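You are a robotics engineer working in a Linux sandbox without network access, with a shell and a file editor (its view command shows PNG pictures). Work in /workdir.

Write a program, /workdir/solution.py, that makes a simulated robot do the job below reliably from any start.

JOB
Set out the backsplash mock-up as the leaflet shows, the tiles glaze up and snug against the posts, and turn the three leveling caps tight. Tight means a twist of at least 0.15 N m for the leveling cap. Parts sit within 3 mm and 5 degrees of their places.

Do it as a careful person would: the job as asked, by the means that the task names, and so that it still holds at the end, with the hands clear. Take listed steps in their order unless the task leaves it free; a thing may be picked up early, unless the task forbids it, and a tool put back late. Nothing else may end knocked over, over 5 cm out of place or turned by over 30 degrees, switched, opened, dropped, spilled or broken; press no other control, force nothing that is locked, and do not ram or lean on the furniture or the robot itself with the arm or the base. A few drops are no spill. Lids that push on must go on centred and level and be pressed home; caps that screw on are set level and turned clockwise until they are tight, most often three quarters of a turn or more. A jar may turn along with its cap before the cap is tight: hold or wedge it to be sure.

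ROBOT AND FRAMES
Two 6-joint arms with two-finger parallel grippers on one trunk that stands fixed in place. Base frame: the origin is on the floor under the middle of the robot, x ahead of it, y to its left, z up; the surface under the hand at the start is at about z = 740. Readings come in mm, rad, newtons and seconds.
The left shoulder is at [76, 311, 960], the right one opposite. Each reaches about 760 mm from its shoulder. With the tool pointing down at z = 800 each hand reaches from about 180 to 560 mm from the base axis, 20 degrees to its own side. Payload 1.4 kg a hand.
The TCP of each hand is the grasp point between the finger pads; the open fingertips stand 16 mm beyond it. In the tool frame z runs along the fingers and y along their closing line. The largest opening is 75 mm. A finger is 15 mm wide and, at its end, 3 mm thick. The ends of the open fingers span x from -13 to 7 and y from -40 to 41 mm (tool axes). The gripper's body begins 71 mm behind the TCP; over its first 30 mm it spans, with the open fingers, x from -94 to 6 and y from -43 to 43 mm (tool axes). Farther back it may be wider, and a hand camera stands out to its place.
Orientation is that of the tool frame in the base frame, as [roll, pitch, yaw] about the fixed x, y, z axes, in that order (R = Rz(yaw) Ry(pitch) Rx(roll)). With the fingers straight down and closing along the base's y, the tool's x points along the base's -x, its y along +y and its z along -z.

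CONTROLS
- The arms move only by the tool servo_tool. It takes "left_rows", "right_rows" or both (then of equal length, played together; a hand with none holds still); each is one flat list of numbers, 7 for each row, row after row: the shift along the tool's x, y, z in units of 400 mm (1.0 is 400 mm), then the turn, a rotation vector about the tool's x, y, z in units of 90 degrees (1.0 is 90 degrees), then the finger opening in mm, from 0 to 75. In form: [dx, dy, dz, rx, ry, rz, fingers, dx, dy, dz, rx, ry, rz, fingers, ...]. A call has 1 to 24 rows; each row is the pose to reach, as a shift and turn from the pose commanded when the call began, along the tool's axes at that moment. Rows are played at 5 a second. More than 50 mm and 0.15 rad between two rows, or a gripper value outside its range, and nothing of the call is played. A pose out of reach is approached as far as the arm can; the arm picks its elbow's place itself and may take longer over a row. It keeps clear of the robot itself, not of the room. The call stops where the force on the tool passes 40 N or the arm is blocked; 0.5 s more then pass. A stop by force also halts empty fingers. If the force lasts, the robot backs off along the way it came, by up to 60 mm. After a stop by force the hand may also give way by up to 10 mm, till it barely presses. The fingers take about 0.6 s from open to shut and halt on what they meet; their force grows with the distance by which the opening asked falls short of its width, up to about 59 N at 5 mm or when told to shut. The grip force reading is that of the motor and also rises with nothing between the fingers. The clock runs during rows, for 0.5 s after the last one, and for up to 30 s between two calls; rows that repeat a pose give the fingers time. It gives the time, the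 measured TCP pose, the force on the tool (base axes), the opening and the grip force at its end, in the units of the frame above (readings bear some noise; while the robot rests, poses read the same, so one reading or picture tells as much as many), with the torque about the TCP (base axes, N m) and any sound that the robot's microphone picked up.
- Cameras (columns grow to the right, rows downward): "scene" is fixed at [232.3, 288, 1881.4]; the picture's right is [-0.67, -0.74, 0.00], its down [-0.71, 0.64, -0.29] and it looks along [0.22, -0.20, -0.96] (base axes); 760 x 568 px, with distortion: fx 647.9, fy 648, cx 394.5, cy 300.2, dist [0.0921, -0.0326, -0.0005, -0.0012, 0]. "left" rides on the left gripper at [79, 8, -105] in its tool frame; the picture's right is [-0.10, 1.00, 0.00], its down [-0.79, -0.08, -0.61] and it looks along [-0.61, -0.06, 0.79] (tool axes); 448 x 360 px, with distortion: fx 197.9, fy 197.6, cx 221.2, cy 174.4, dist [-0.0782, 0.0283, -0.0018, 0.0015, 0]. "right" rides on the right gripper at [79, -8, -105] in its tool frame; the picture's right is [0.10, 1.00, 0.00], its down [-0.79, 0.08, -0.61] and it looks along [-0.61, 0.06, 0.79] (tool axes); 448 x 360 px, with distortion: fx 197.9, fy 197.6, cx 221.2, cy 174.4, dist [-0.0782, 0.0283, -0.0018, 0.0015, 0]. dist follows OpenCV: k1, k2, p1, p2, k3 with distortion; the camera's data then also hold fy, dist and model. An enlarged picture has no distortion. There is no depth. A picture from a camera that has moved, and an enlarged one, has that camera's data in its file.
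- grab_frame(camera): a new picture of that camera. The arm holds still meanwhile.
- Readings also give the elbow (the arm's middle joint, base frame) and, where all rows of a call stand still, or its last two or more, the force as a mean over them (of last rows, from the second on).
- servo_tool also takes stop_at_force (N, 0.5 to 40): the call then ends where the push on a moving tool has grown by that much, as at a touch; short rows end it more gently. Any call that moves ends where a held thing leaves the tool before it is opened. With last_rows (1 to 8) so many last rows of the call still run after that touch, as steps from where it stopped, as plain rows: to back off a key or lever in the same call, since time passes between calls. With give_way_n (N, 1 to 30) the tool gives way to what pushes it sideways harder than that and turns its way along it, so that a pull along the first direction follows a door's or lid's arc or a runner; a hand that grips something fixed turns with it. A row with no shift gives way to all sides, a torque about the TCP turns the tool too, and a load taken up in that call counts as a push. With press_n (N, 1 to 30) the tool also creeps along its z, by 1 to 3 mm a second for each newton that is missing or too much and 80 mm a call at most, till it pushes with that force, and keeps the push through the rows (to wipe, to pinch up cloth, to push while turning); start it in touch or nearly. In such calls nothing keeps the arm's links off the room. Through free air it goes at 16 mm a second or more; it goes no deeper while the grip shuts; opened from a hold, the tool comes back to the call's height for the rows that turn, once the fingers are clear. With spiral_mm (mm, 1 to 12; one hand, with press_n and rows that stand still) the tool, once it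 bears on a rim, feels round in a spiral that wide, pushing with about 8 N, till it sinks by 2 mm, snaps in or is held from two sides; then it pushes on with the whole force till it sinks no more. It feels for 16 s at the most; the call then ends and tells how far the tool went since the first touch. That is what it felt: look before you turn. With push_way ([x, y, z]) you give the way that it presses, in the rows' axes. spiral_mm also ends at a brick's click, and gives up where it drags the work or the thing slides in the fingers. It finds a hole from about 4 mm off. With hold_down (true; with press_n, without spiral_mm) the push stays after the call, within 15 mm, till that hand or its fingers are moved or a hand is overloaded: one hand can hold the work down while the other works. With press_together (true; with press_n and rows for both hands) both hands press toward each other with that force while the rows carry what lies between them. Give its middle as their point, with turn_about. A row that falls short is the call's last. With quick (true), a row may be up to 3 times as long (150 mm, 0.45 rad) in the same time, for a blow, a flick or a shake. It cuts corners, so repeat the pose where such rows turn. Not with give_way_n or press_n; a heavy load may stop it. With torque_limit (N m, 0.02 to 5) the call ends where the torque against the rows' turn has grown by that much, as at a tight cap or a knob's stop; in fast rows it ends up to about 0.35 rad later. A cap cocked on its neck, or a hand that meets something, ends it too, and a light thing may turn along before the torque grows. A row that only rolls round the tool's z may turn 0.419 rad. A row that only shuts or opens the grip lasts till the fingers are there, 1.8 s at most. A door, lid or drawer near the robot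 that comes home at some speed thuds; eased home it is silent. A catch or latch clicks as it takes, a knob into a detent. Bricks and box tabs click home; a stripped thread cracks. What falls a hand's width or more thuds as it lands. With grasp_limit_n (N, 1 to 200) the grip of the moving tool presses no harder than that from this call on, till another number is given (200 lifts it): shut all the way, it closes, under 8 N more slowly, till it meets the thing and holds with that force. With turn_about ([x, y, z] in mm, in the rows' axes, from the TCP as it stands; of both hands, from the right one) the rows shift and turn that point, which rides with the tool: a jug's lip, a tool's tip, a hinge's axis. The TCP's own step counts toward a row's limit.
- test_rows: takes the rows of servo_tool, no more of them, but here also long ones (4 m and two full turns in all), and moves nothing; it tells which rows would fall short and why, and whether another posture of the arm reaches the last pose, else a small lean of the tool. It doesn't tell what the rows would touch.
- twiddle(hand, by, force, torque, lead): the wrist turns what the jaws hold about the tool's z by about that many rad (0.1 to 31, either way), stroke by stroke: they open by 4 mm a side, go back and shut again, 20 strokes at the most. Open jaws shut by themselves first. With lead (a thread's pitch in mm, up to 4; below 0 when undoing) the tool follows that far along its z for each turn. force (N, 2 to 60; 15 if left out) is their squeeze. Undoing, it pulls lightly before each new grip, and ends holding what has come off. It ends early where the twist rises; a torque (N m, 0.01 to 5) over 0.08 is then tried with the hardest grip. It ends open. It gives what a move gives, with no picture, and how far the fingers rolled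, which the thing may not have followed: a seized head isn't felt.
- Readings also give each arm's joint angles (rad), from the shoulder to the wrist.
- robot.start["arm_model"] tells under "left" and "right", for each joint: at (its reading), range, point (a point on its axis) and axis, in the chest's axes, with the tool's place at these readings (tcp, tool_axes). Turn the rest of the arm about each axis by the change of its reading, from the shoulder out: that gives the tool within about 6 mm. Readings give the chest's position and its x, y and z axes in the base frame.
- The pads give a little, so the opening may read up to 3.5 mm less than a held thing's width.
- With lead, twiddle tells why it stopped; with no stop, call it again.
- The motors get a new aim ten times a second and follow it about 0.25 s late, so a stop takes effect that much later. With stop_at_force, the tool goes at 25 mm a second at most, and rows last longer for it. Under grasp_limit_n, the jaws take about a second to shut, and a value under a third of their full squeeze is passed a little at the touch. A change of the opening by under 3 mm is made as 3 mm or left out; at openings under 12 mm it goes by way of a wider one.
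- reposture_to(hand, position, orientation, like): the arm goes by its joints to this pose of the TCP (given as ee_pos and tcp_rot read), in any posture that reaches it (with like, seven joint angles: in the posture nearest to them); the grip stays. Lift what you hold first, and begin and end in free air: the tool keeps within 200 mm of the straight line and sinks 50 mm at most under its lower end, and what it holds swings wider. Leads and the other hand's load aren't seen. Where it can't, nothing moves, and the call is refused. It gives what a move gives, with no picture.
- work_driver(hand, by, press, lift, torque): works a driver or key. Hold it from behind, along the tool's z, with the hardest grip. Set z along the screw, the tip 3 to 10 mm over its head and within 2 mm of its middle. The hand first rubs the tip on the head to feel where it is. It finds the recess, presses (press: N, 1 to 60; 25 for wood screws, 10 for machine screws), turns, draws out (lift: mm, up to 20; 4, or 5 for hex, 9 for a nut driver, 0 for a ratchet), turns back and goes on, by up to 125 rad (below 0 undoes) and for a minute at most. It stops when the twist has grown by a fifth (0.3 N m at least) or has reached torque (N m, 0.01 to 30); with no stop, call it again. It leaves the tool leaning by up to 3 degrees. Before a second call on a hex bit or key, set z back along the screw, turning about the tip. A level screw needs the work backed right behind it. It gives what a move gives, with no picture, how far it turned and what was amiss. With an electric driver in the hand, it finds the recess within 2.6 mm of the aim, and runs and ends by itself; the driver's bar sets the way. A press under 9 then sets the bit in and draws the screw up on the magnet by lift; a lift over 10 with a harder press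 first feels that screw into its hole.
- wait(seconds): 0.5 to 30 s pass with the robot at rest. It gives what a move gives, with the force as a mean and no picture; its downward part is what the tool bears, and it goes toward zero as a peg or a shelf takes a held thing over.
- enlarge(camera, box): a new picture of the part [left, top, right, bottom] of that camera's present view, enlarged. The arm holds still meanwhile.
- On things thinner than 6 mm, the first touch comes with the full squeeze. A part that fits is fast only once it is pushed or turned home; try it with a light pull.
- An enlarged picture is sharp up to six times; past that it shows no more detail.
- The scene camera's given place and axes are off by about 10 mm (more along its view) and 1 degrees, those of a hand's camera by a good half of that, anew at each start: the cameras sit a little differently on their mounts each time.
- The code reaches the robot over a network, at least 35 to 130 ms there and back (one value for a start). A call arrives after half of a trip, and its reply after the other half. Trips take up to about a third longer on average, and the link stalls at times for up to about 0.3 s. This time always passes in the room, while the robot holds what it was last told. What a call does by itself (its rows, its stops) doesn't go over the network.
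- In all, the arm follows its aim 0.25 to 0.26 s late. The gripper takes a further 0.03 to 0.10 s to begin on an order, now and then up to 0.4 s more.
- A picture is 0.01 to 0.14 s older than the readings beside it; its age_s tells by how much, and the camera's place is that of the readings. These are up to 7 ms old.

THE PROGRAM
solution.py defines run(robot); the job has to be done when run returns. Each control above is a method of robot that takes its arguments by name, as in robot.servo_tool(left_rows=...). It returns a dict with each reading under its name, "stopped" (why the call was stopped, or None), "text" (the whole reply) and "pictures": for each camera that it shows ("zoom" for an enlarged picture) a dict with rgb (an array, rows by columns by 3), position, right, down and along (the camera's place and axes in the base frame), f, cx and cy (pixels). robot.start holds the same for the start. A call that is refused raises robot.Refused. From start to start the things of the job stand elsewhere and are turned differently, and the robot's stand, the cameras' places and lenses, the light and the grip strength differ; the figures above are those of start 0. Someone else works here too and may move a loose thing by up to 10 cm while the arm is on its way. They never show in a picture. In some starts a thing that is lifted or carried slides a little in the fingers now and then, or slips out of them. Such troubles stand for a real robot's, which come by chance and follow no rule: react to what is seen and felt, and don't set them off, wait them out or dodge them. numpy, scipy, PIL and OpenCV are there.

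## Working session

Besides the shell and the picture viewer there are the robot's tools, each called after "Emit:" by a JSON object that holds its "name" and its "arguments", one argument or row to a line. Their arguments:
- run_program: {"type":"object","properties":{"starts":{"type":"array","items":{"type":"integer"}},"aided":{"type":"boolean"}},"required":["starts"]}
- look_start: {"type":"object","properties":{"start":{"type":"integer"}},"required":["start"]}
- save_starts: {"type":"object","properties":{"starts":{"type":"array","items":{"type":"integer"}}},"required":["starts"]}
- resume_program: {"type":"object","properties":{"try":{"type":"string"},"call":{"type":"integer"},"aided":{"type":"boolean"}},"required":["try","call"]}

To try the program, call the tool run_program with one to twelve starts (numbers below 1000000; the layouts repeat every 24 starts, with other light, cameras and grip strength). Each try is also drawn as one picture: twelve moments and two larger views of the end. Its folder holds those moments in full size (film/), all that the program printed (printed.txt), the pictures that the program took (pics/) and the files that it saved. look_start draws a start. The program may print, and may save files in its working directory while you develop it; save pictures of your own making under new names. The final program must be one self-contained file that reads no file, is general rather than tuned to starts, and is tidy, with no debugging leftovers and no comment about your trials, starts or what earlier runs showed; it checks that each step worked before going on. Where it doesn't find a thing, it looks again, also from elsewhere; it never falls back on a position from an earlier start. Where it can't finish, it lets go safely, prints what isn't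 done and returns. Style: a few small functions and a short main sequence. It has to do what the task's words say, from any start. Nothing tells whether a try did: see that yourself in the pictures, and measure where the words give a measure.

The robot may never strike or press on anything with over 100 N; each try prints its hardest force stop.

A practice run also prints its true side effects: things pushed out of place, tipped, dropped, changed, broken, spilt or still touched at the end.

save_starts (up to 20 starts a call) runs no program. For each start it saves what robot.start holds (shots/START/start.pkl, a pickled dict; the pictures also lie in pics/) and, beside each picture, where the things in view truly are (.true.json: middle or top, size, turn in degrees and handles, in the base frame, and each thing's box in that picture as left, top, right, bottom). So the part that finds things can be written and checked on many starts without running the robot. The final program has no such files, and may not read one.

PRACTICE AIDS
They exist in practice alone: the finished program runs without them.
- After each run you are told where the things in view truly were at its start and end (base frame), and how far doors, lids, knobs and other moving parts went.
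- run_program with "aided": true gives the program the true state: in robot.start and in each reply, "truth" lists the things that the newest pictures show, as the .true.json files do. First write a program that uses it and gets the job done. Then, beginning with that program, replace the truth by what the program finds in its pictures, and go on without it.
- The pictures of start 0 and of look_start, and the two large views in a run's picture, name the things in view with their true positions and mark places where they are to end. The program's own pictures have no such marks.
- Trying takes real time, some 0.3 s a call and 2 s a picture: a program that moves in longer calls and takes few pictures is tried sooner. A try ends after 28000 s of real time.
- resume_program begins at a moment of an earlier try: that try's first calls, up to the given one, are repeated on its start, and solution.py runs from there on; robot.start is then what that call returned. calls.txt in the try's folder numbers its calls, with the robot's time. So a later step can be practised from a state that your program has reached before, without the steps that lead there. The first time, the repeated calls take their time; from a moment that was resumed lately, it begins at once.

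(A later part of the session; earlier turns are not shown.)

View /workdir/runs/051_start85/film.png

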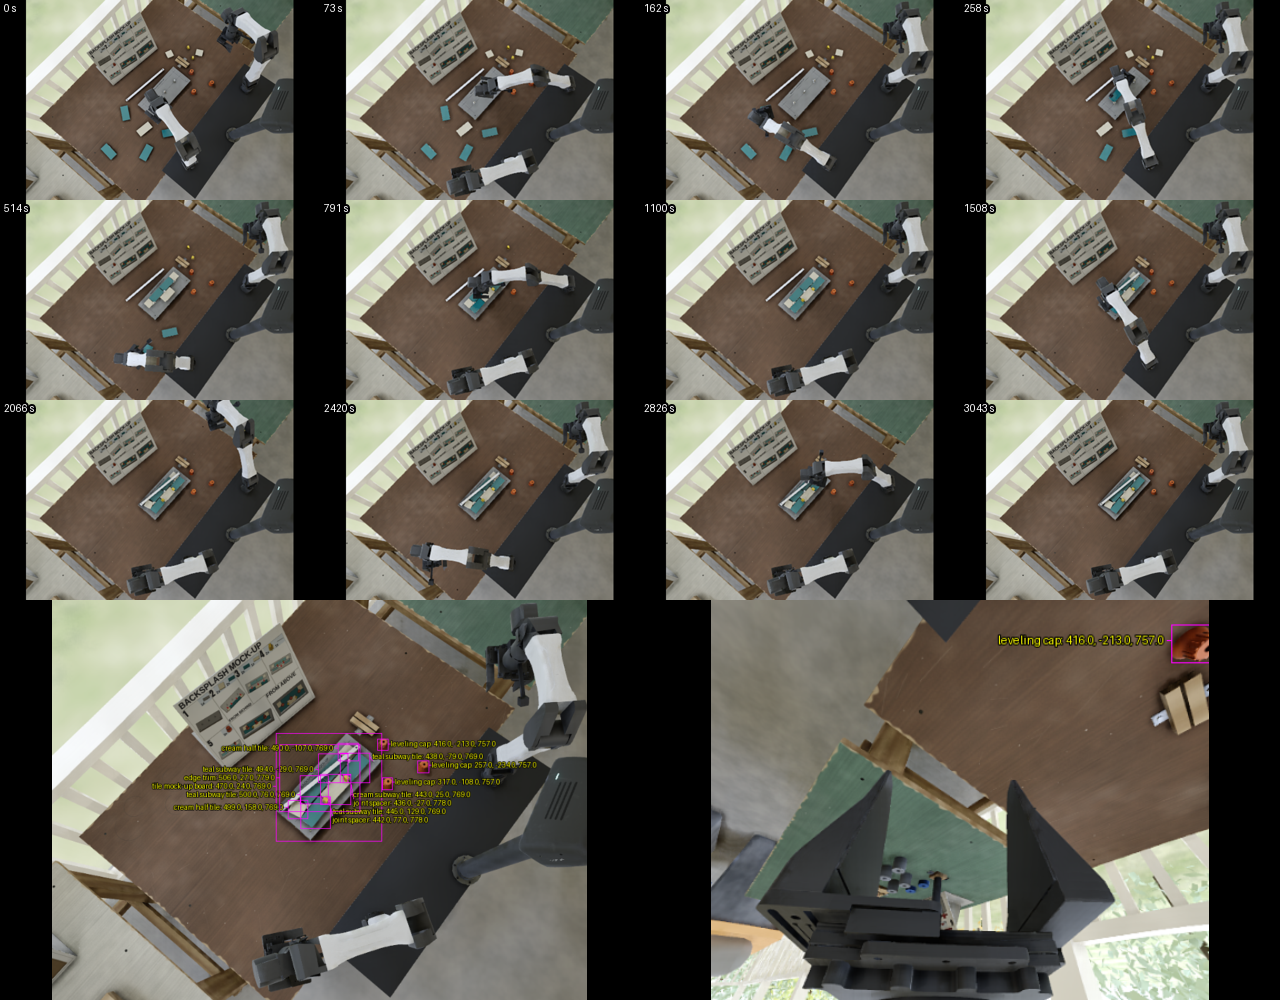

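```bash
cd /workdir/dev; cat src/70_skills.py
```

```text
# ---------------------------------------------------------------- taking and putting down

def approach(bench, plan, opening):
    """Brings the hand over a thing, makes sure that it is still there, and gives the tool pose at it."""
    arm, thing, expected = plan.arm, plan.thing, plan.thing.place
    if not np.isfinite(plan.cost):
        if not bench.on_board(thing):
            bench.things.remove(thing)
        raise Trouble('the %s is out of reach' % thing.kind)
    bench.travel(arm, arm.joints(shift(z=HOVER) @ thing.pose @ plan.grasp), opening)
    if not bench.measure(arm, thing) or norm(thing.place - expected) > 12:
        thing.measured = False
        raise Trouble('the %s is not where it was' % thing.kind)
    return thing.pose @ plan.grasp


def pick(bench, plan):
    """Takes a thing.  The fingers centre and square it; the readings tell the rest of the grasp."""
    arm, thing = plan.arm, plan.thing
    tool = approach(bench, plan, GRIPS[thing.kind].wide)
    arm.glide(shift(z=16) @ tool)
    arm.settle_at(tool)
    arm.steer(tool, (1.2, 2, 2), flat(tool, 0))
    arm.grip(0)
    arm.held, thing.slot = thing, None
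    arm.grasp = to_pose(to_step(inv(arm.pose) @ tool) * (1, 0, 1, 0, 1, 0)) @ inv(squared(thing.kind, plan.grasp))
    arm.check_hold()
    if thing.kind == 'half tile' and (arm.width > 48) != (abs(plan.grasp[Y, Y]) > 0.7):
        arm.grasp = arm.grasp @ turn(Z, 90 * DEG)
        let_go(arm)
        raise Trouble('the half tile lies the other way round')
    arm.glide(shift(z=25) @ arm.pose)


def let_go(arm, rise=30):
    thing = arm.held
    thing.pose, arm.held = arm.pose @ arm.grasp, None
    arm.grip(arm.width + 11)
    arm.glide(shift(z=14) @ arm.pose, shift(z=rise) @ arm.pose)


def put_down(bench, arm, spot):
    thing = arm.held
    bench.travel(arm, arm.joints(shift(z=25) @ spot @ inv(arm.grasp)))
    arm.glide(shift(z=-3) @ spot @ inv(arm.grasp), pace=0.15)
    arm.glide(arm.pose)
    let_go(arm)
    thing.pose, thing.measured = flat(thing.pose, TABLE), False


def drag(bench, plan, press=4.5):
    """Presses a fingertip on the thing and slides it to the plan's spot."""
    arm, thing = plan.arm, plan.thing
    expected, start = thing.place, approach(bench, plan, 0)
    move = (plan.spot[:3, 3] - expected)[:2]
    arm.settle_at(shift(z=4) @ start)
    arm.steer(start, (1.5, 1.5, 5))
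    arm.glide(start, pace=0.1, force=-1.5 * UP)
    arm.glide(start, force=-press * UP)
    arm.glide(shift(*move) @ start, pace=0.25, force=np.append((1 + 0.45 * press) * move / norm(move), -press))
    end = arm.pose
    arm.glide(end)
    arm.glide(shift(z=25) @ end)
    thing.pose, thing.measured = shift(*(end - start)[:2, 3]) @ thing.pose, False


def slide(bench, tile, way):
    """Drags a tile that lies on the board by a shift in the board's frame."""
    plan = plan_stroke(bench, tile, [TILE_THICK * UP], bench.board.pose[:3, :3] @ way)
    drag(bench, plan, press=7)
    tile.pose = plan.spot


def roll_over(bench, trim):
    """Tips the trim over from its narrow side, with a fingertip that draws an upper edge away."""
    across, (_, top, width) = trim.pose[:3, Z] * (1, 1, 0), trim.corners.max(0)
    plan = min((plan_stroke(bench, trim, [(x, top, edge) for x in range(-120, 121, 60)], way, tipping=True)
                for edge, way in ((1, -26 * across), (width - 1, 26 * across))), key=lambda plan: plan.cost)
    rolled = (trim.pose + plan.spot) / 2
    drag(bench, plan)
    trim.pose = rolled


def fetch(bench, slot):
    """Gets a part for the slot into a hand that can put it there."""
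    for _ in range(10):
        things = bench.loose(slot.kind)
        plan = min((plan_move(bench, thing, slot) for thing in things), key=lambda plan: plan.cost)
        if np.isfinite(plan.cost):
            pick(bench, plan)
            if plan.spot is None:
                return plan
            put_down(bench, plan.arm, plan.spot)
        elif 'tile' in slot.kind and bench.on_board(plan.thing):
            slide(bench, plan.thing, (0, 12 * np.sign((inv(bench.board.pose) @ plan.thing.pose)[Y, 3]), 0))
        elif slot is TRIM and plan.thing.pose[Z, Y] > 0.7:
            roll_over(bench, plan.thing)
        else:
            drag(bench, min((plan_drag(bench, thing) for thing in things), key=lambda plan: plan.cost))
    raise Trouble('no %s could be taken' % slot.kind)


# ---------------------------------------------------------------- work on the board

def hover_over(bench, plan, slot, height):
    """Brings the held part over its slot and measures the board; gives the tool pose for an offset from the seat."""
    arm, relief = plan.arm, Relief(bench.all_but(plan.thing))
    seat = seatings(slot)[0][placing_costs(relief, arm, bench.board, slot, squared(slot.kind, plan.grasp[None])).argmin()]
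    bench.hover(arm, shift(z=height) @ slot.way[0] @ seat @ inv(arm.grasp))

    def tool(offset=np.eye(4), z=0.0):
        return bench.board.pose @ shift(z=z) @ offset @ seat @ inv(arm.grasp)

    return arm, tool


def offset_of(bench, thing):
    """How far a part is from its seat: x and y along the board, z, and its turn in degrees."""
    pose = inv(bench.board.pose) @ thing.pose
    spin, period = (yaw_of(pose) - yaw_of(thing.slot.seat)) / DEG, 180
    return np.append(pose[:3, 3] - thing.slot.seat[:3, 3], (spin + period / 2) % period - period / 2)


def inspect(bench, thing):
    """Measures a part against the board, both in one view across the rows, and gives its offset from its seat."""
    across = 80 * (abs(bench.board.pose[X, X]) > 0.7)
    for rings, (lean, spin) in enumerate(VIEWPOINTS, 1):
        arm = bench.face(thing.place, lean, 0, across + spin, 170)
        if arm and bench.measure_board(arm):
            guess = flat(inv(bench.board.pose) @ thing.pose, thing.slot.seat[2, 3])
            fit = best_fit(bench.close_up(arm, thing), thing.kind, bench.board.pose @ around(guess, 4, rings),
                           [3, 3, 0.2, 0.002, 0.002, 0.04], others=bench.all_but(thing), search=3)
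            if fit.score > GOOD:
                thing.pose, thing.measured = fit.pose, True
                return offset_of(bench, thing)
    bench.locate_board()
    thing.slot, thing.measured = None, False
    raise Trouble('the %s is not to be seen in its place' % thing.kind)


def leave_in(arm, slot):
    arm.glide(arm.pose)
    arm.held.slot = slot
    let_go(arm)


def lay_far_tile(bench, plan, slot):
    """Slides the tile in against the posts."""
    arm, tool = hover_over(bench, plan, slot, 24)
    arm.settle_at(tool(slot.way[0], 4))
    arm.steer(tool(slot.way[0], 3), (1.2, 1.2, 1), bench.board.pose)
    arm.glide(tool(slot.way[0], 0), pace=0.1, relax=False)
    arm.glide(*[tool(offset, -0.5) for offset in slot.way], pace=0.06)
    arm.glide(tool(slot.way[-1], -1), pace=0.1, force=bench.board.pose[:3, :3] @ slot.press - 0.7 * UP)
    leave_in(arm, slot)


def snug_far_tile(bench, tile):
    """Slides the tile up to the posts where it is not there yet; tells whether it lies right."""
    for attempt in range(3):
        x, y, _, spin = inspect(bench, tile)
        if max(abs(x), abs(y), abs(spin)) > 4.5:
            return False
        if max(abs(x) - 0.4, y, abs(spin) - 0.6) < 0.9 + 0.3 * attempt:
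            if tile.slot in BETWEEN_POSTS:
                tile.pose = shift(*-x * bench.board.pose[:3, X]) @ tile.pose
            return True
        slide(bench, tile, 1.5 * np.array(tile.slot.press))
        tile.pose = bench.board.pose @ tile.slot.seat
    return False


def lay_near_tile(bench, plan, slot):
    """Lays the tile before its place, where the fingers have room."""
    arm, tool = hover_over(bench, plan, slot, 24)
    arm.settle_at(tool(slot.way[0], 2.5))
    bench.measure_board(arm)
    arm.steer(tool(slot.way[0], 2), (0.6, 2, 1), bench.board.pose)
    arm.held.slot = slot
    let_go(arm)


def push(bench, tile, way, beyond):
    """Pushes a tile along one of the board's axes to its seat and so far beyond, by opening the fingers behind it."""
    plan, move = plan_push(bench, tile, way), way * -(offset_of(bench, tile)[:3] @ way)
    if not np.isfinite(plan.cost):
        return slide(bench, tile, move + beyond * way)
    arm, openings = plan.arm, np.arange(0, 76, 5)
    fingers = FINGER_EDGES + np.multiply.outer(openings / 2, np.sign(FINGER_EDGES) * (0, 1, 0))
    bench.hover(arm, shift(z=HOVER) @ plan.grasp, 0)
    for rise in (0, 2):
        arm.settle_at(shift(z=rise) @ bench.board.pose @ plan.grasp)
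        arm.steer(bench.board.pose @ plan.grasp, (1.2, 1.2, 0.5), bench.board.pose)
        bench.measure_board(arm)
        if carry(arm.pose, FINGER_EDGES)[:, Z].min() > bench.board.place[Z] + 0.7:
            break
    for extra in (beyond, 0, 0, 0):
        edges = carry(inv(bench.board.pose @ tile.slot.seat) @ arm.pose, fingers)
        reaches = np.where(edges[..., Z] < TILE_THICK + 0.5, edges @ way, -999).max(1)
        opening = np.interp(extra - tile.corners.max(0) @ np.abs(way), reaches, openings)
        if opening > arm.opening + 2:
            arm.grip(min(max(opening, arm.opening + 3), 75))
    arm.grip(max(arm.opening - 12, 0))
    arm.glide(shift(z=30) @ arm.pose)
    tile.pose = shift(*bench.board.pose[:3, :3] @ move) @ tile.pose


def snug_near_tile(bench, tile):
    """Pushes the tile up to its post and then along it, leaving room for the spacer; tells whether it came to lie right."""
    side = np.sign(tile.slot.seat[X, 3])
    for leeway in np.arange(0.8, 1.7, 0.1):
        x, y, _, spin = inspect(bench, tile) - (JOINT_ROOM * side, 0, 0, 0)
        if max(abs(x), abs(y + 15), abs(spin)) > 17:
            return False
        if side * x < -leeway:
            slide(bench, tile, (2 * side, 0, 0))
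        elif max(-y, abs(spin)) > leeway:
            push(bench, tile, np.array([0, 1, 0]), 2.5)
        elif abs(x) > leeway:
            push(bench, tile, np.array([-np.sign(x), 0, 0]), -JOINT_ROOM * abs(side))
        else:
            return True
    return False


def lower_into(bench, arm, aim, within, depth):
    """Lines the held part up over the tool pose that `aim` gives, and dips; tells how far it sank past that pose."""
    arm.settle_at(shift(z=3.5) @ aim())
    bench.measure_board(arm)
    rim = aim()
    arm.steer(shift(z=-depth / 4) @ rim, within, bench.board.pose)
    arm.dip(rim[Z, 3] - depth)
    return (rim - arm.pose)[Z, 3]


def find_joint(bench, arm, slot):
    """The x of the tile edges on both sides of a spacer's slot, in the board's frame."""
    view, edges = View(arm, carry(bench.board.pose, [slot.seat[:3, 3]])[0], 1.8), []
    for tile in bench.things:
        if tile.slot in NEAR_ROW and abs((tile.slot.seat - slot.seat)[X, 3]) < 60:
            fit = best_fit(view, tile.kind, tile.pose @ shift((0, 2, -2, 4, -4, 6, -6)), [1.5, 1, 0.2, 0.002, 0.002, 0.015],
                           others=bench.all_but(tile), search=2)
            tile.pose = fit.pose if fit.score > GOOD else tile.pose
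            ends = carry(inv(bench.board.pose) @ tile.pose, [(-50, 0, 0), (50, 0, 0)])[:, X]
            edges.append(ends[np.abs(ends - slot.seat[X, 3]).argmin()])
    return np.sort(edges)


def set_spacer(bench, plan, slot):
    """Lowers the spacer's tapered blade into the joint, all the way if it has to wedge the tiles apart."""
    arm, tool = hover_over(bench, plan, slot, 22)
    for aside in (0, 0, 0.7, -0.7, 0, 1.4, -1.4, 0):
        edges = find_joint(bench, arm, slot)
        offset = shift(edges.mean() - slot.seat[X, 3] + aside, np.clip(-0.5 * sum(bench.misses[slot]), -3, 3))
        if lower_into(bench, arm, lambda: tool(offset, BLADE), (0.35, 1.0, 1.0), 4) > 2.4:
            break
        arm.glide(tool(offset, 20))
        bench.measure_held(arm)
        bench.measure_board(arm)
    else:
        raise Trouble('%s does not go in' % slot)
    if np.ptp(edges) < 3.7:
        arm.glide(tool(offset), pace=0.08, force=-UP)
    leave_in(arm, slot)


def open_joint(bench, slot):
    """Slides the outer tile away where the joint has got too narrow for its spacer."""
    side = np.sign(slot.seat[X, 3])
    middle, outer = bench.part_in(NEAR_ROW[0]), bench.part_in(NEAR_ROW[1 if side < 0 else 2])
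    for _ in range(3):
        if side * (inspect(bench, middle) - inspect(bench, outer))[X] < 1.2:
            break
        slide(bench, outer, (3 * side, 0, 0))


def close_row(bench):
    """Pushes the near row against the posts, and from its ends against the spacers, the worst fault first."""
    for leeway in np.arange(0.9, 2.1, 0.15):
        faults = []
        for tile in map(bench.part_in, NEAR_ROW):
            (x, y, _, spin), side = inspect(bench, tile), np.sign(tile.slot.seat[X, 3])
            faults += [(side * x, tile, (-side, 0, 0), 0), (max(-y, abs(spin)) - 0.5, tile, (0, 1, 0), 2.5)]
        fault, tile, way, beyond = max(faults, key=lambda fault: fault[0])
        if fault < leeway:
            return
        push(bench, tile, np.array(way), beyond)
    raise Trouble('the near row does not close up')


def snug_spacer(bench, spacer):
    """Makes room for the other spacer or, once both are in, closes up the row; tells whether this one sits right."""
    other = next(slot for slot in SPACERS if slot is not spacer.slot)
    if bench.part_in(other):
        close_row(bench)
    else:
        open_joint(bench, other)
    (x, y, _, spin), misses = inspect(bench, spacer), bench.misses[spacer.slot]
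    if abs(spin) < 4 and np.hypot(x if bench.part_in(other) else 0.8, y) < min(1.8 + 0.15 * len(misses), 2.6):
        return True
    misses.append(y)
    return False


def about(slot, motion):
    """A motion round a slot, as an offset in the board's frame."""
    middle = shift(*slot.seat[:2, 3])
    return middle @ motion @ inv(middle)


def hang_trim(bench, plan, slot):
    """Rests the trim on the pins, swings it gently till it sinks, and lays it against the tiles."""
    arm, tool = hover_over(bench, plan, slot, 25)
    for aside, steps in ((-1, 3), (-2.5, 5), (0, 5)):
        arm.settle_at(tool(shift(y=aside), 14))
        bench.measure_board(arm)
        for along, swing in [(0, 0), (0, 1.5)] + [(1.8 * (k + 1) * side, 1.5) for k in range(steps) for side in (-1, 1)]:
            arm.glide(*tool(about(slot, shift(along, aside) @ turn(Z, swing * SWING)), 6), pace=0.1, force=-1.5 * UP)
            if (inv(bench.board.pose) @ arm.pose @ arm.grasp)[Z, 3] < 7.5:
                arm.glide(*tool(about(slot, shift(along) @ turn(Z, 1.5 * SWING)), 6), pace=0.1,
                          force=1.5 * (bench.board.pose[:3, Y] - UP))
                return leave_in(arm, slot)
        arm.glide(shift(z=14) @ arm.pose, pace=0.1)
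        bench.measure_held(arm)
    raise Trouble('the trim does not find its pins')


def hole_miss(bench, trim, pin):
    """How far the trim's hole is from sitting on the pin at that x of the board."""
    end, top = pin * np.sign(trim.pose[:3, X] @ bench.board.pose[:3, X]), trim.corners[:, Z].max()
    view = bench.measure_end(trim, end)
    if not view:
        trim.slot, trim.measured = None, False
        raise Trouble('the trim is not to be seen in its place')
    hole, eye = carry(inv(bench.board.pose), [carry(trim.pose, [(end, 0, top)])[0], view.pose[:3, 3]])
    if hole[Z] < top + 3:
        hole += (eye - hole) * (top - hole[Z]) / (eye - hole)[Z]
    return hole - (pin, PIN_Y, top)


def snug_trim(bench, trim):
    """Nudges the trim towards the tiles while only one of its holes is on a pin; tells whether both are."""
    for leeway in (2.8, 3.4, 4):
        misses = np.array([hole_miss(bench, trim, pin) for pin in PINS])
        seated = (norm(misses[:, :2], axis=1) < leeway) & (misses[:, Z] < 1)
        if seated.all():
            return True
        if seated.any():
            trim.pose = bench.board.pose @ shift(y=misses[:, Y].mean()) @ TRIM.seat
            push(bench, trim, np.array([0, 1, 0]), 3)
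            trim.pose = bench.board.pose @ TRIM.seat
    return False


def start_cap(bench, plan, slot):
    """Lowers the cap over its post and starts it on the thread."""
    arm, tool = hover_over(bench, plan, slot, 36)
    for x, y in ((0, 0), (0, 0), (1.8, 0), (-1.8, 0), (0, 1.8), (0, -1.8)):
        if lower_into(bench, arm, lambda: tool(shift(x, y), POST_HEIGHT - TILE_THICK), (0.6, 0.6, 10), 7) > 4.5:
            arm.glide(tool(z=THREAD - 1), pace=0.1, force=-UP)
            arm.glide(tool(about(slot, FIRST_TURN), THREAD - 1.5), force=-UP)
            return leave_in(arm, slot)
        arm.glide(tool(z=36))
        bench.measure_held(arm)
    raise Trouble('%s does not go over its post' % slot)


def height_of_cap(bench, arm, cap):
    """Measures how high the cap still is over its seat."""
    seat = bench.board.pose @ cap.slot.seat
    guess = seat @ shift(z=offset_of(bench, cap)[Z])
    view = bench.close_up(arm, cap)
    for aside in (0.7, 4):
        fit = Fit(view, 'cap', guess, [aside, aside, 2, 0.005, 0.005, 0.01], search=4 + aside)
        if fit.score > 0.6:
            break
    if fit.score < 0.4:
        cap.slot, cap.measured = None, False
        raise Trouble('the cap is not on its post')
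    height = np.clip((fit.pose - seat)[Z, 3], 0, THREAD)
    cap.pose = seat @ shift(z=height)
    return height


def bears_twist(bench, arm, slot):
    """Twists the cap with the hardest grip; tells whether it bore well over the twist that counts as tight."""
    arm.grip(0)
    for _ in range(2):
        onward = bench.board.pose @ about(slot, turn(Z, -DEG)) @ inv(bench.board.pose)
        arm.glide(onward @ arm.pose, force=(0, 0, 0, 0, 0, -2000 * TIGHT), relax=False)
    lag = arm.aim - arm.q - arm.lead(arm.q)
    twist = (abs(lag[5]) - FRICTION[5]) * STIFFNESS[5] / abs(arm.pose[Z, Z])
    arm.glide(arm.pose)
    return twist > 1.9 * TIGHT


def tighten(bench, cap):
    """Turns the cap down stroke by stroke, with a grip so light that it slips at the seat, till it is tight."""
    plan, wide = plan_turning(bench, cap), GRIPS['cap'].wide
    if not np.isfinite(plan.cost):
        raise Trouble('%s cannot be turned' % cap.slot)
    arm, sinking = plan.arm, np.arange(len(plan.grasp)) * PITCH / 36

    def stroke(height):
        return bench.board.pose @ cap.slot.seat @ shift(z=np.maximum(height - sinking, 0)) @ plan.grasp

    bench.hover(arm, cap.slot.seat @ shift(z=THREAD + 35) @ plan.grasp[0], wide)
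    height = height_of_cap(bench, arm, cap)
    to_go, tight = height + 1, False
    arm.settle_at(stroke(height)[0])
    for _ in range(int(2 * THREAD / sinking[-1])):
        tight = to_go < 0 and bears_twist(bench, arm, cap.slot)
        if tight:
            break
        arm.grip(0, grasp_limit_n=12)
        arm.glide(*stroke(height)[1:], pace=0.85, torque_limit=0.25)
        arm.grip(wide, grasp_limit_n=200)
        reached = norm(to_step(inv(arm.pose) @ stroke(height))[:, 3:], axis=1).argmin()
        cap.pose = shift(z=-min(sinking[reached], height)) @ cap.pose
        arm.glide(*stroke(height - sinking[reached])[reached::-1], pace=1.2)
        height = height_of_cap(bench, arm, cap)
        to_go = max(to_go - sinking[reached if height > 2.5 else -1], height - 2.5)
    arm.grip(wide)
    arm.glide(shift(z=30) @ arm.pose)
    if not tight:
        raise Trouble('%s does not get tight' % cap.slot)
    return True
```

```bash
cd /workdir/dev; cat src/50_bench.py src/80_job.py
```

```text
# ---------------------------------------------------------------- the bench

SWEET_RAY = np.array([0, -0.34, 0.94])
GOOD = 0.78
VIEWPOINTS = [(0, 0), (10, 50), (10, -50)]

# Views of the board for the calibration: lean, roll, spin, distance, and a shift along the board.
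CALIBRATION_VIEWS = [(5, 0, 0, 260, 0), (35, 0, 0, 230, 50), (-10, 0, 0, 190, -50), (30, 0, 60, 220, 0),
                     (0, 0, 95, 190, 50), (10, -25, 80, 200, -50), (15, -25, 0, 210, 0), (15, 25, 0, 210, 50),
                     (10, 25, -80, 200, -50), (0, 0, -95, 190, 0), (30, 0, -60, 220, 50)]


def outer_points(arm):
    """Points of the hand and of what it holds, in the tool frame."""
    return np.vstack([hand_points(arm.opening)] + ([carry(arm.grasp, arm.held.points)] if arm.held else []))


class Bench:
    """The arms and what is known of the table."""

    def __init__(self, robot):
        self.arms = [Arm(robot, 'left'), Arm(robot, 'right')]
        self.top, self.board, self.things, self.surveys = None, None, [], 0
        self.done, self.lost_on_board, self.misses = [], set(), defaultdict(list)

    def all_but(self, *things):
        return [thing for thing in self.things if thing not in things]

    def part_in(self, slot):
        return next((thing for thing in self.things if thing.slot is slot), None)

    def on_board(self, thing, margin=0):
        return np.all(np.abs(carry(inv(self.board.pose), [thing.place])[0, :2]) < (185 + margin, 80 + margin))

    def headroom(self, points):
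        """How far each set of points lies above the height at which it can pass over everything."""
        floor = np.full(points.shape[:-1], TABLE + (48 if self.board else 85))
        if self.board:
            over = np.all(np.abs(carry(inv(self.board.pose), points)[..., :2]) < (225, 120), -1)
            floor[over] = BOARD_TOP + (58 if any(thing.slot for thing in self.things if thing.kind == 'cap') else 48)
        return (points[..., 2] - floor).min(-1)

    def route(self, arm, q, spare):
        """Joint positions that rise clear of everything, swing over and come down at q."""
        points = outer_points(arm)
        poses = arm.true_pose(np.linspace(arm.q, q, 24))
        placed = carry(poses, points)
        limit = min([thing.corners[:, 0].min() - 25 for thing in self.things if thing.kind == 'leaflet'], default=700)
        over = shift(-np.maximum(placed[..., 0].max(1) - max(limit, placed[[0, -1], :, 0].max()), 0)) @ poses
        rise = maximum_filter1d(np.maximum(spare - self.headroom(carry(over, points)), 0), 5)
        over = shift(z=rise) @ over
        over = shift(maximum_filter1d(np.maximum(-body_gap(over), 0), 3)) @ over
        path = arm.joints(np.vstack([straight(poses[0], over[0]), over, straight(over[-1], poses[-1])]))
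        path += np.maximum(min(STIFF_ELBOW - 0.1, arm.q[2], q[2]) - path[:, 2:3], 0) * DRAW_IN
        return np.clip(path, LOWEST, HIGHEST)

    def travel(self, arm, q, opening=None):
        """Takes an arm to the joint position q, with the other one out of its way."""
        if slack(q) < -0.02:
            raise Trouble('the %s arm cannot reach there' % arm.side)
        for other in self.arms:
            if other is not arm and not other.is_parked and q is not arm.parked:
                self.travel(other, other.parked)
        for spare, pace in ((0, 1), (15, 0.6), (40, 0.4)):
            arm.anchor()
            if arm.follow(self.route(arm, q, spare), opening, pace):
                return arm.anchor()
        raise Trouble('the %s arm was stopped on its way' % arm.side)

    def face(self, point, lean=0, roll=0, spin=0, distance=200, arms=None):
        """Brings a camera to look at a point, as nearly in the given way as it can; gives its arm, or None."""
        tilt, twist, farther = grid(np.arange(-40, 62, 4), (0, 40, -40, 80, -80), (0, 50))
        best = np.inf, None, None
        for arm in arms or self.arms:
            away, relief = (point - arm.base[:3, 3])[:2], Relief(self.all_but(arm.held))
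            tools = (turn(Z, np.arctan2(away[1], away[0])) @ turn(Y, -(lean + tilt) * DEG)
                     @ turn(X, roll * DEG) @ turn(Z, (spin + twist) * DEG) @ DOWN)
            tools[:, :3, 3] = point - carry(tools @ arm.camera, SWEET_RAY * (distance + farther)[:, None, None])[:, 0]
            q, placed = arm.joints(tools), carry(tools, outer_points(arm))
            fine = (slack(q) > 0) & (q[:, 2] > STIFF_ELBOW) & (self.headroom(placed) > -8) & (body_gap(tools) > 8)
            cost = np.abs(tilt) + 1.5 * np.abs(twist) + farther + norm(away) / 4 + 22 * arm.is_parked
            cost[~fine | (relief.clearance(placed, 20) < 0)] = np.inf
            best = min(best, (cost.min(), arm, q[cost.argmin()]), key=lambda choice: choice[0])
        _, arm, q = best
        if arm:
            self.travel(arm, q, None if arm.held else 75)
        return arm

    def survey(self, sideways=1):
        """Pictures of the whole table."""
        views = []
        for arm in self.arms:
            for azimuth in np.array([42, 21, 0, -21, -42]) * DEG * arm.outward:
                point = carry(flat(arm.base, TABLE) @ turn(Z, azimuth), [(440, 0, 0)])[0]
                if self.face(point, 0, 15 * arm.outward * sideways, -90 * arm.outward * sideways, 330, [arm]):
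                    views.append(View(arm))
        return views

    def take_stock(self):
        """Finds the board, calibrates the arms on it, and finds the parts."""
        views = []
        for sideways in (1, -1, 0):
            views += self.survey(sideways)
            self.top, self.things = read_map(views)
            self.board = next((thing for thing in self.things if thing.kind == 'board'), None)
            if self.board:
                break
        else:
            raise Trouble('the board was not found')
        fits = []
        for arm in self.arms[::-1]:
            for lean, roll, spin, distance, aside in CALIBRATION_VIEWS:
                along = np.clip(carry(inv(self.board.pose), [arm.base[:3, 3]])[0, 0], -60, 60) + aside
                if self.face(carry(self.board.pose, [(along, 0, 0)])[0], lean, roll, spin, distance, [arm]):
                    views.append(View(arm))
                    fit = self.find_board(views[-1], either_way=not fits)
                    if fit.score > GOOD:
                        self.board.pose = self.board.pose if fits else flat(fit.pose, BOARD_TOP)
                        fits.append(fit)
                        calibrate(self.arms, fits, self.board)
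            if sum(fit.view.arm is arm for fit in fits) < 4:
                raise Trouble('the %s camera could not measure the board' % arm.side)
        self.top, things = read_map(views)
        self.things = [self.board] + [thing for thing in things if thing.kind != 'board' and not self.on_board(thing)]

    def strangers(self, views, known):
        """The parts in the views, on the table or on the board, that are not among the known ones."""
        return [thing for floor in (TABLE, BOARD_TOP) for thing in spot_things(views, floor, known)
                if thing.kind in GRIPS and self.top.depth(thing.place) > 10
                and (self.on_board(thing) if floor > TABLE else not self.on_board(thing, 5))]

    def look_again(self):
        """Surveys the table anew, from another side, and adds the parts that are not accounted for."""
        self.surveys += 1
        self.things += self.strangers(self.survey((1, -1, 0)[self.surveys % 3]), self.things)

    def examine(self, thing):
        """Measures a thing that lies about, or near where it was, from several sides if need be; else forgets it."""
        if self.on_board(thing, 10):
            self.lost_on_board.add(thing.kind)
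        for lean, spin in VIEWPOINTS + VIEWPOINTS[:1]:
            arm = self.face(thing.place, lean, 0, spin, 250 if thing.kind == 'trim' else 190)
            if arm:
                if self.measure(arm, thing, afresh=True) and (thing.kind != 'trim' or self.measure_end(thing)):
                    return True
                near = [found for found in self.strangers([View(arm)], self.all_but(thing)) if found.kind == thing.kind]
                thing.pose = min(near + [thing] * (not near), key=lambda found: norm(found.place - thing.place)).pose
        self.things.remove(thing)
        return False

    def loose(self, kind):
        """The measured parts of a kind that are not yet in place; only those on the board if some lie there."""
        for look in range(5):
            if look:
                self.look_again()
            things = [thing for thing in self.things if thing.kind == kind and not thing.slot]
            things = [thing for thing in things if self.on_board(thing)] or things
            things = [thing for thing in things if thing.measured or self.examine(thing)]
            if sum(thing.kind == kind for thing in self.things) >= sum(slot.kind == kind for slot in SLOTS):
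                self.lost_on_board.discard(kind)
            if things and kind not in self.lost_on_board:
                return things
        raise Trouble('a %s cannot be found' % kind)

    def find_board(self, view, either_way=False):
        return max((best_fit(view, 'board', around(self.board.pose @ turn(Z, angle), 20, 2), [20, 20, 15, 0.06, 0.06, 0.06],
                             pivot=view.tool, search=15) for angle in (0, np.pi)[:1 + either_way]), key=lambda fit: fit.score)

    def move_board(self, pose):
        for thing in self.things:
            if thing.slot:
                thing.pose = pose @ inv(self.board.pose) @ thing.pose
        self.board.pose = pose

    def measure_board(self, arm):
        """Updates the board, and with it all that lies on it, from a picture; tells whether that worked."""
        view, screens = View(arm), [thing for thing in self.things if thing.slot or thing is arm.held]
        landmarks = [thing for thing in screens if thing.slot in self.done and thing.slot in BETWEEN_POSTS]
        for scale, needed in ((1, GOOD - 0.08), (4, GOOD)):
            fit = Fit(view, 'board', self.board.pose, scale * np.array([2, 2, 2, 0.006, 0.006, 0.008]),
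                      flat(view.tool, BOARD_TOP), screens, 4 * scale, landmarks)
            if fit.score > needed:
                self.move_board(fit.pose)
                return True
        return False

    def locate_board(self):
        """Makes sure of the board's place from a view of the whole of it, if need be after a new survey."""
        was = self.board.pose
        for lean, spin in VIEWPOINTS:
            arm = self.face(self.board.place, lean, 0, spin, 250)
            if arm and self.measure_board(arm):
                if norm((self.board.pose - was)[:2, 3]) > 12:
                    raise Trouble('the board has moved')
                return
            for found in spot_things(self.survey(), TABLE):
                if found.kind == 'board':
                    self.move_board(found.pose @ turn(Z, np.pi * (found.pose[:3, X] @ was[:3, X] < 0)))
        raise Trouble('the board cannot be found')

    def hover(self, arm, tool, opening=None):
        """Brings the hand to a pose given in the board's frame, and measures the board from there."""
        for first in (True, False):
            self.travel(arm, arm.joints(self.board.pose @ tool), opening)
            if arm.held:
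                self.measure_held(arm)
            if self.measure_board(arm) or not first:
                return
            self.locate_board()

    def close_up(self, arm, thing, margin=22):
        middle = carry(thing.pose, [thing.corners.mean(0)])[0]
        distance = norm(middle - (arm.pose @ arm.camera)[:3, 3])
        return View(arm, middle, np.clip(0.85 * distance / (norm(np.ptp(thing.corners, axis=0)) / 2 + margin), 1, 4))

    def measure(self, arm, thing, afresh=False):
        """Updates a thing that lies about from a close picture; tells whether it was there."""
        view, others = self.close_up(arm, thing), self.all_but(thing)
        if not afresh:
            fit = Fit(view, thing.kind, thing.pose, [0.3 if thing.kind == 'trim' else 8, 8, 1.5, 0.015, 0.015, 0.1], None, others, 7)
        else:
            guesses = resting_poses(thing, BOARD_TOP if self.on_board(thing) else TABLE)
            fit = best_fit(view, thing.kind, guesses, [8, 8, 2, 0.015, 0.015, 0.25], None, others, 10,
                           enough=GOOD if thing.kind == 'trim' else 2)
            if fit.score < 0.88 and self.on_board(thing, 40):
                guesses = [shift(z=6) @ guess for guess in ([*guesses, fit.pose] if thing.kind in TOPPLED else around(guesses[0], 12, 2))]
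                fit = best_fit(view, thing.kind, guesses + [fit.pose], [8, 8, 10, 0.15, 0.15, 0.25], None, others, 10)
        if fit.score <= GOOD or self.is_phantom(Thing(thing.kind, fit.pose), view):
            return False
        thing.pose, thing.measured = at_rest(fit.pose, thing), True
        return True

    def is_phantom(self, match, view):
        """Whether a match hangs in mid-air, or lies behind the board and so is only the board's own edge or print."""
        middle, eye = carry(inv(self.board.pose), [*carry(match.pose, [5 * UP]), view.pose[:3, 3]])
        afloat = carry(match.pose, match.corners)[:, Z].min() > TABLE + 10 and not self.on_board(match, 10)
        return afloat or self.board.solids[0].hides(middle[None], eye, 0).any()

    def measure_end(self, trim, end=None):
        """Updates the trim from a close picture of an end, which alone shows where it lies lengthwise; gives that view, or None."""
        end = end or min(PINS, key=lambda x: min(norm((trim.pose @ shift(x) - arm.base)[:2, 3]) for arm in self.arms))
        aboard, point = self.on_board(trim), carry(trim.pose, [(end, 0, 0)])[0]
        for lean, spin in VIEWPOINTS:
            arm = self.face(point, lean + 12, 0, spin, 170)
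            if arm and (not aboard or self.measure_board(arm)):
                fit = best_fit(View(arm, point, 3), 'trim', trim.pose @ shift((0, 9, -9, 18, -18)),
                               [6, 2, 1, 0.01, 0.03 if aboard else 0.003, 0.03],
                               flat(trim.pose @ shift(-end), trim.place[Z]), self.all_but(trim))
                if fit.score > GOOD:
                    trim.pose = fit.pose
                    return fit.view
        return None

    def measure_held(self, arm):
        """Updates how the held thing sits in the fingers."""
        arm.held.pose = arm.pose @ arm.grasp
        view, scores = self.close_up(arm, arm.held), []
        for scale in (1, 3):
            fit = Fit(view, arm.held.kind, arm.held.pose, scale * np.array([1.5, 1, 1.2, 0.01, 0.02, 0.01]),
                      pivot=view.tool @ shift(z=10), search=4 * scale)
            if fit.score > GOOD or fit.score > 0.55 and fit.hits.mean() > 0.65 and arm.held.kind in TOPPLED:
                arm.held.pose, arm.grasp = fit.pose, arm.camera @ fit.seen
                return
            scores.append(fit.score)
        if max(scores) < 0.35:
            raise Trouble('the %s sits askew in the fingers' % arm.held.kind)


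# The turns by which a part can fall over.
TOPPLED = {'spacer': [turn(X, 44 * DEG), turn(X, 106 * DEG), turn(Y, 96.5 * DEG)], 'cap': [turn(X, 97.5 * DEG)]}


def resting_on(floor, thing, poses):
    """The poses, raised or lowered till the thing touches the floor."""
    return shift(z=floor - carry(poses, thing.corners)[..., Z].min(-1)) @ poses


def resting_poses(thing, floor):
    """The ways in which a thing may lie that look alike on the map."""
    middle = shift(z=thing.corners[:, Z].max() / 2)
    level = flat(thing.pose @ middle, 0) @ turn(Z, np.arange(12) * 30 * DEG)
    poses = [level[{'spacer': range(6), 'half tile': [0, 3]}.get(thing.kind, [0])]]
    poses += [level[:1] @ turn(X, 90 * DEG)] if thing.kind == 'trim' else [level @ fall for fall in TOPPLED.get(thing.kind, [])]
    return resting_on(floor, thing, np.vstack(poses) @ inv(middle))


def at_rest(pose, thing):
    """The measured pose of a thing, made level and set on the table or the board where it nearly is so."""
    if pose[Z, Z] > np.cos(min(2.5 * DEG, 2.5 / thing.corners[:, X].max())):
        pose = flat(pose, pose[Z, 3])
    low = carry(pose, thing.corners)[:, Z].min()
    return resting_on(next((floor for floor in (TABLE, BOARD_TOP) if -8 < low - floor < 1), low), thing, pose)


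# ---------------------------------------------------------------- the job

def set_aside(bench):
    """Puts down what the hands hold."""
    for arm in bench.arms:
        if arm.held:
            relief = Relief(bench.all_but(arm.held))
            spots = np.vstack(free_spots(relief, bench.top, arm.held)[:, None] @ symmetries(arm.held.kind))
            cost = effort(relief, arm, shift(z=5) @ spots @ inv(arm.grasp), GRIPS[arm.held.kind].wide)
            put_down(bench, arm, spots[np.argmin(cost + norm(spots[:, :2, 3] - arm.pose[:2, 3], axis=1) / 300)])


def fill(bench, slot, place, secure):
    """Brings a part to the slot and secures it there; takes it again until it sits right."""
    for arm in bench.arms:
        arm.shunned = []
    for _ in range(12):
        try:
            set_aside(bench)
            if not bench.part_in(slot):
                place(bench, fetch(bench, slot), slot)
            part = bench.part_in(slot)
            if secure(bench, part):
                return
            part.slot, part.measured = None, False
        except Trouble as trouble:
            print('Trying again:', trouble)
    raise Trouble('%s is not in place' % slot)


def in_order(bench, slots):
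    """The slots of a step.  The joint nearer to the loose spacers comes first, and is checked again after the other."""
    if slots is not SPACERS:
        return slots
    spacers = [thing.place for thing in bench.things if thing.kind == 'spacer']
    first, second = sorted(slots, key=lambda slot: sum(norm((bench.board.pose @ slot.seat)[:3, 3] - place) for place in spacers))
    return first, second, first


STEPS = [(FAR_ROW, lay_far_tile, snug_far_tile), (NEAR_ROW, lay_near_tile, snug_near_tile),
         (SPACERS, set_spacer, snug_spacer), ([TRIM], hang_trim, snug_trim), (CAPS, start_cap, tighten)]


def run(robot):
    bench = Bench(robot)
    try:
        bench.take_stock()
        for slots, place, secure in STEPS:
            for slot in in_order(bench, slots):
                fill(bench, slot, place, secure)
                bench.done.append(slot)
    except (Trouble, robot.Refused) as trouble:
        print('Stopped: %s.  Not done: %s.' % (trouble, '; '.join(str(slot) for slot in SLOTS if slot not in bench.done)))
    try:
        set_aside(bench)
        for arm in bench.arms:
            bench.travel(arm, arm.parked)
    except (Trouble, robot.Refused) as trouble:
        print('The arms are not parked: %s.' % trouble)
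```

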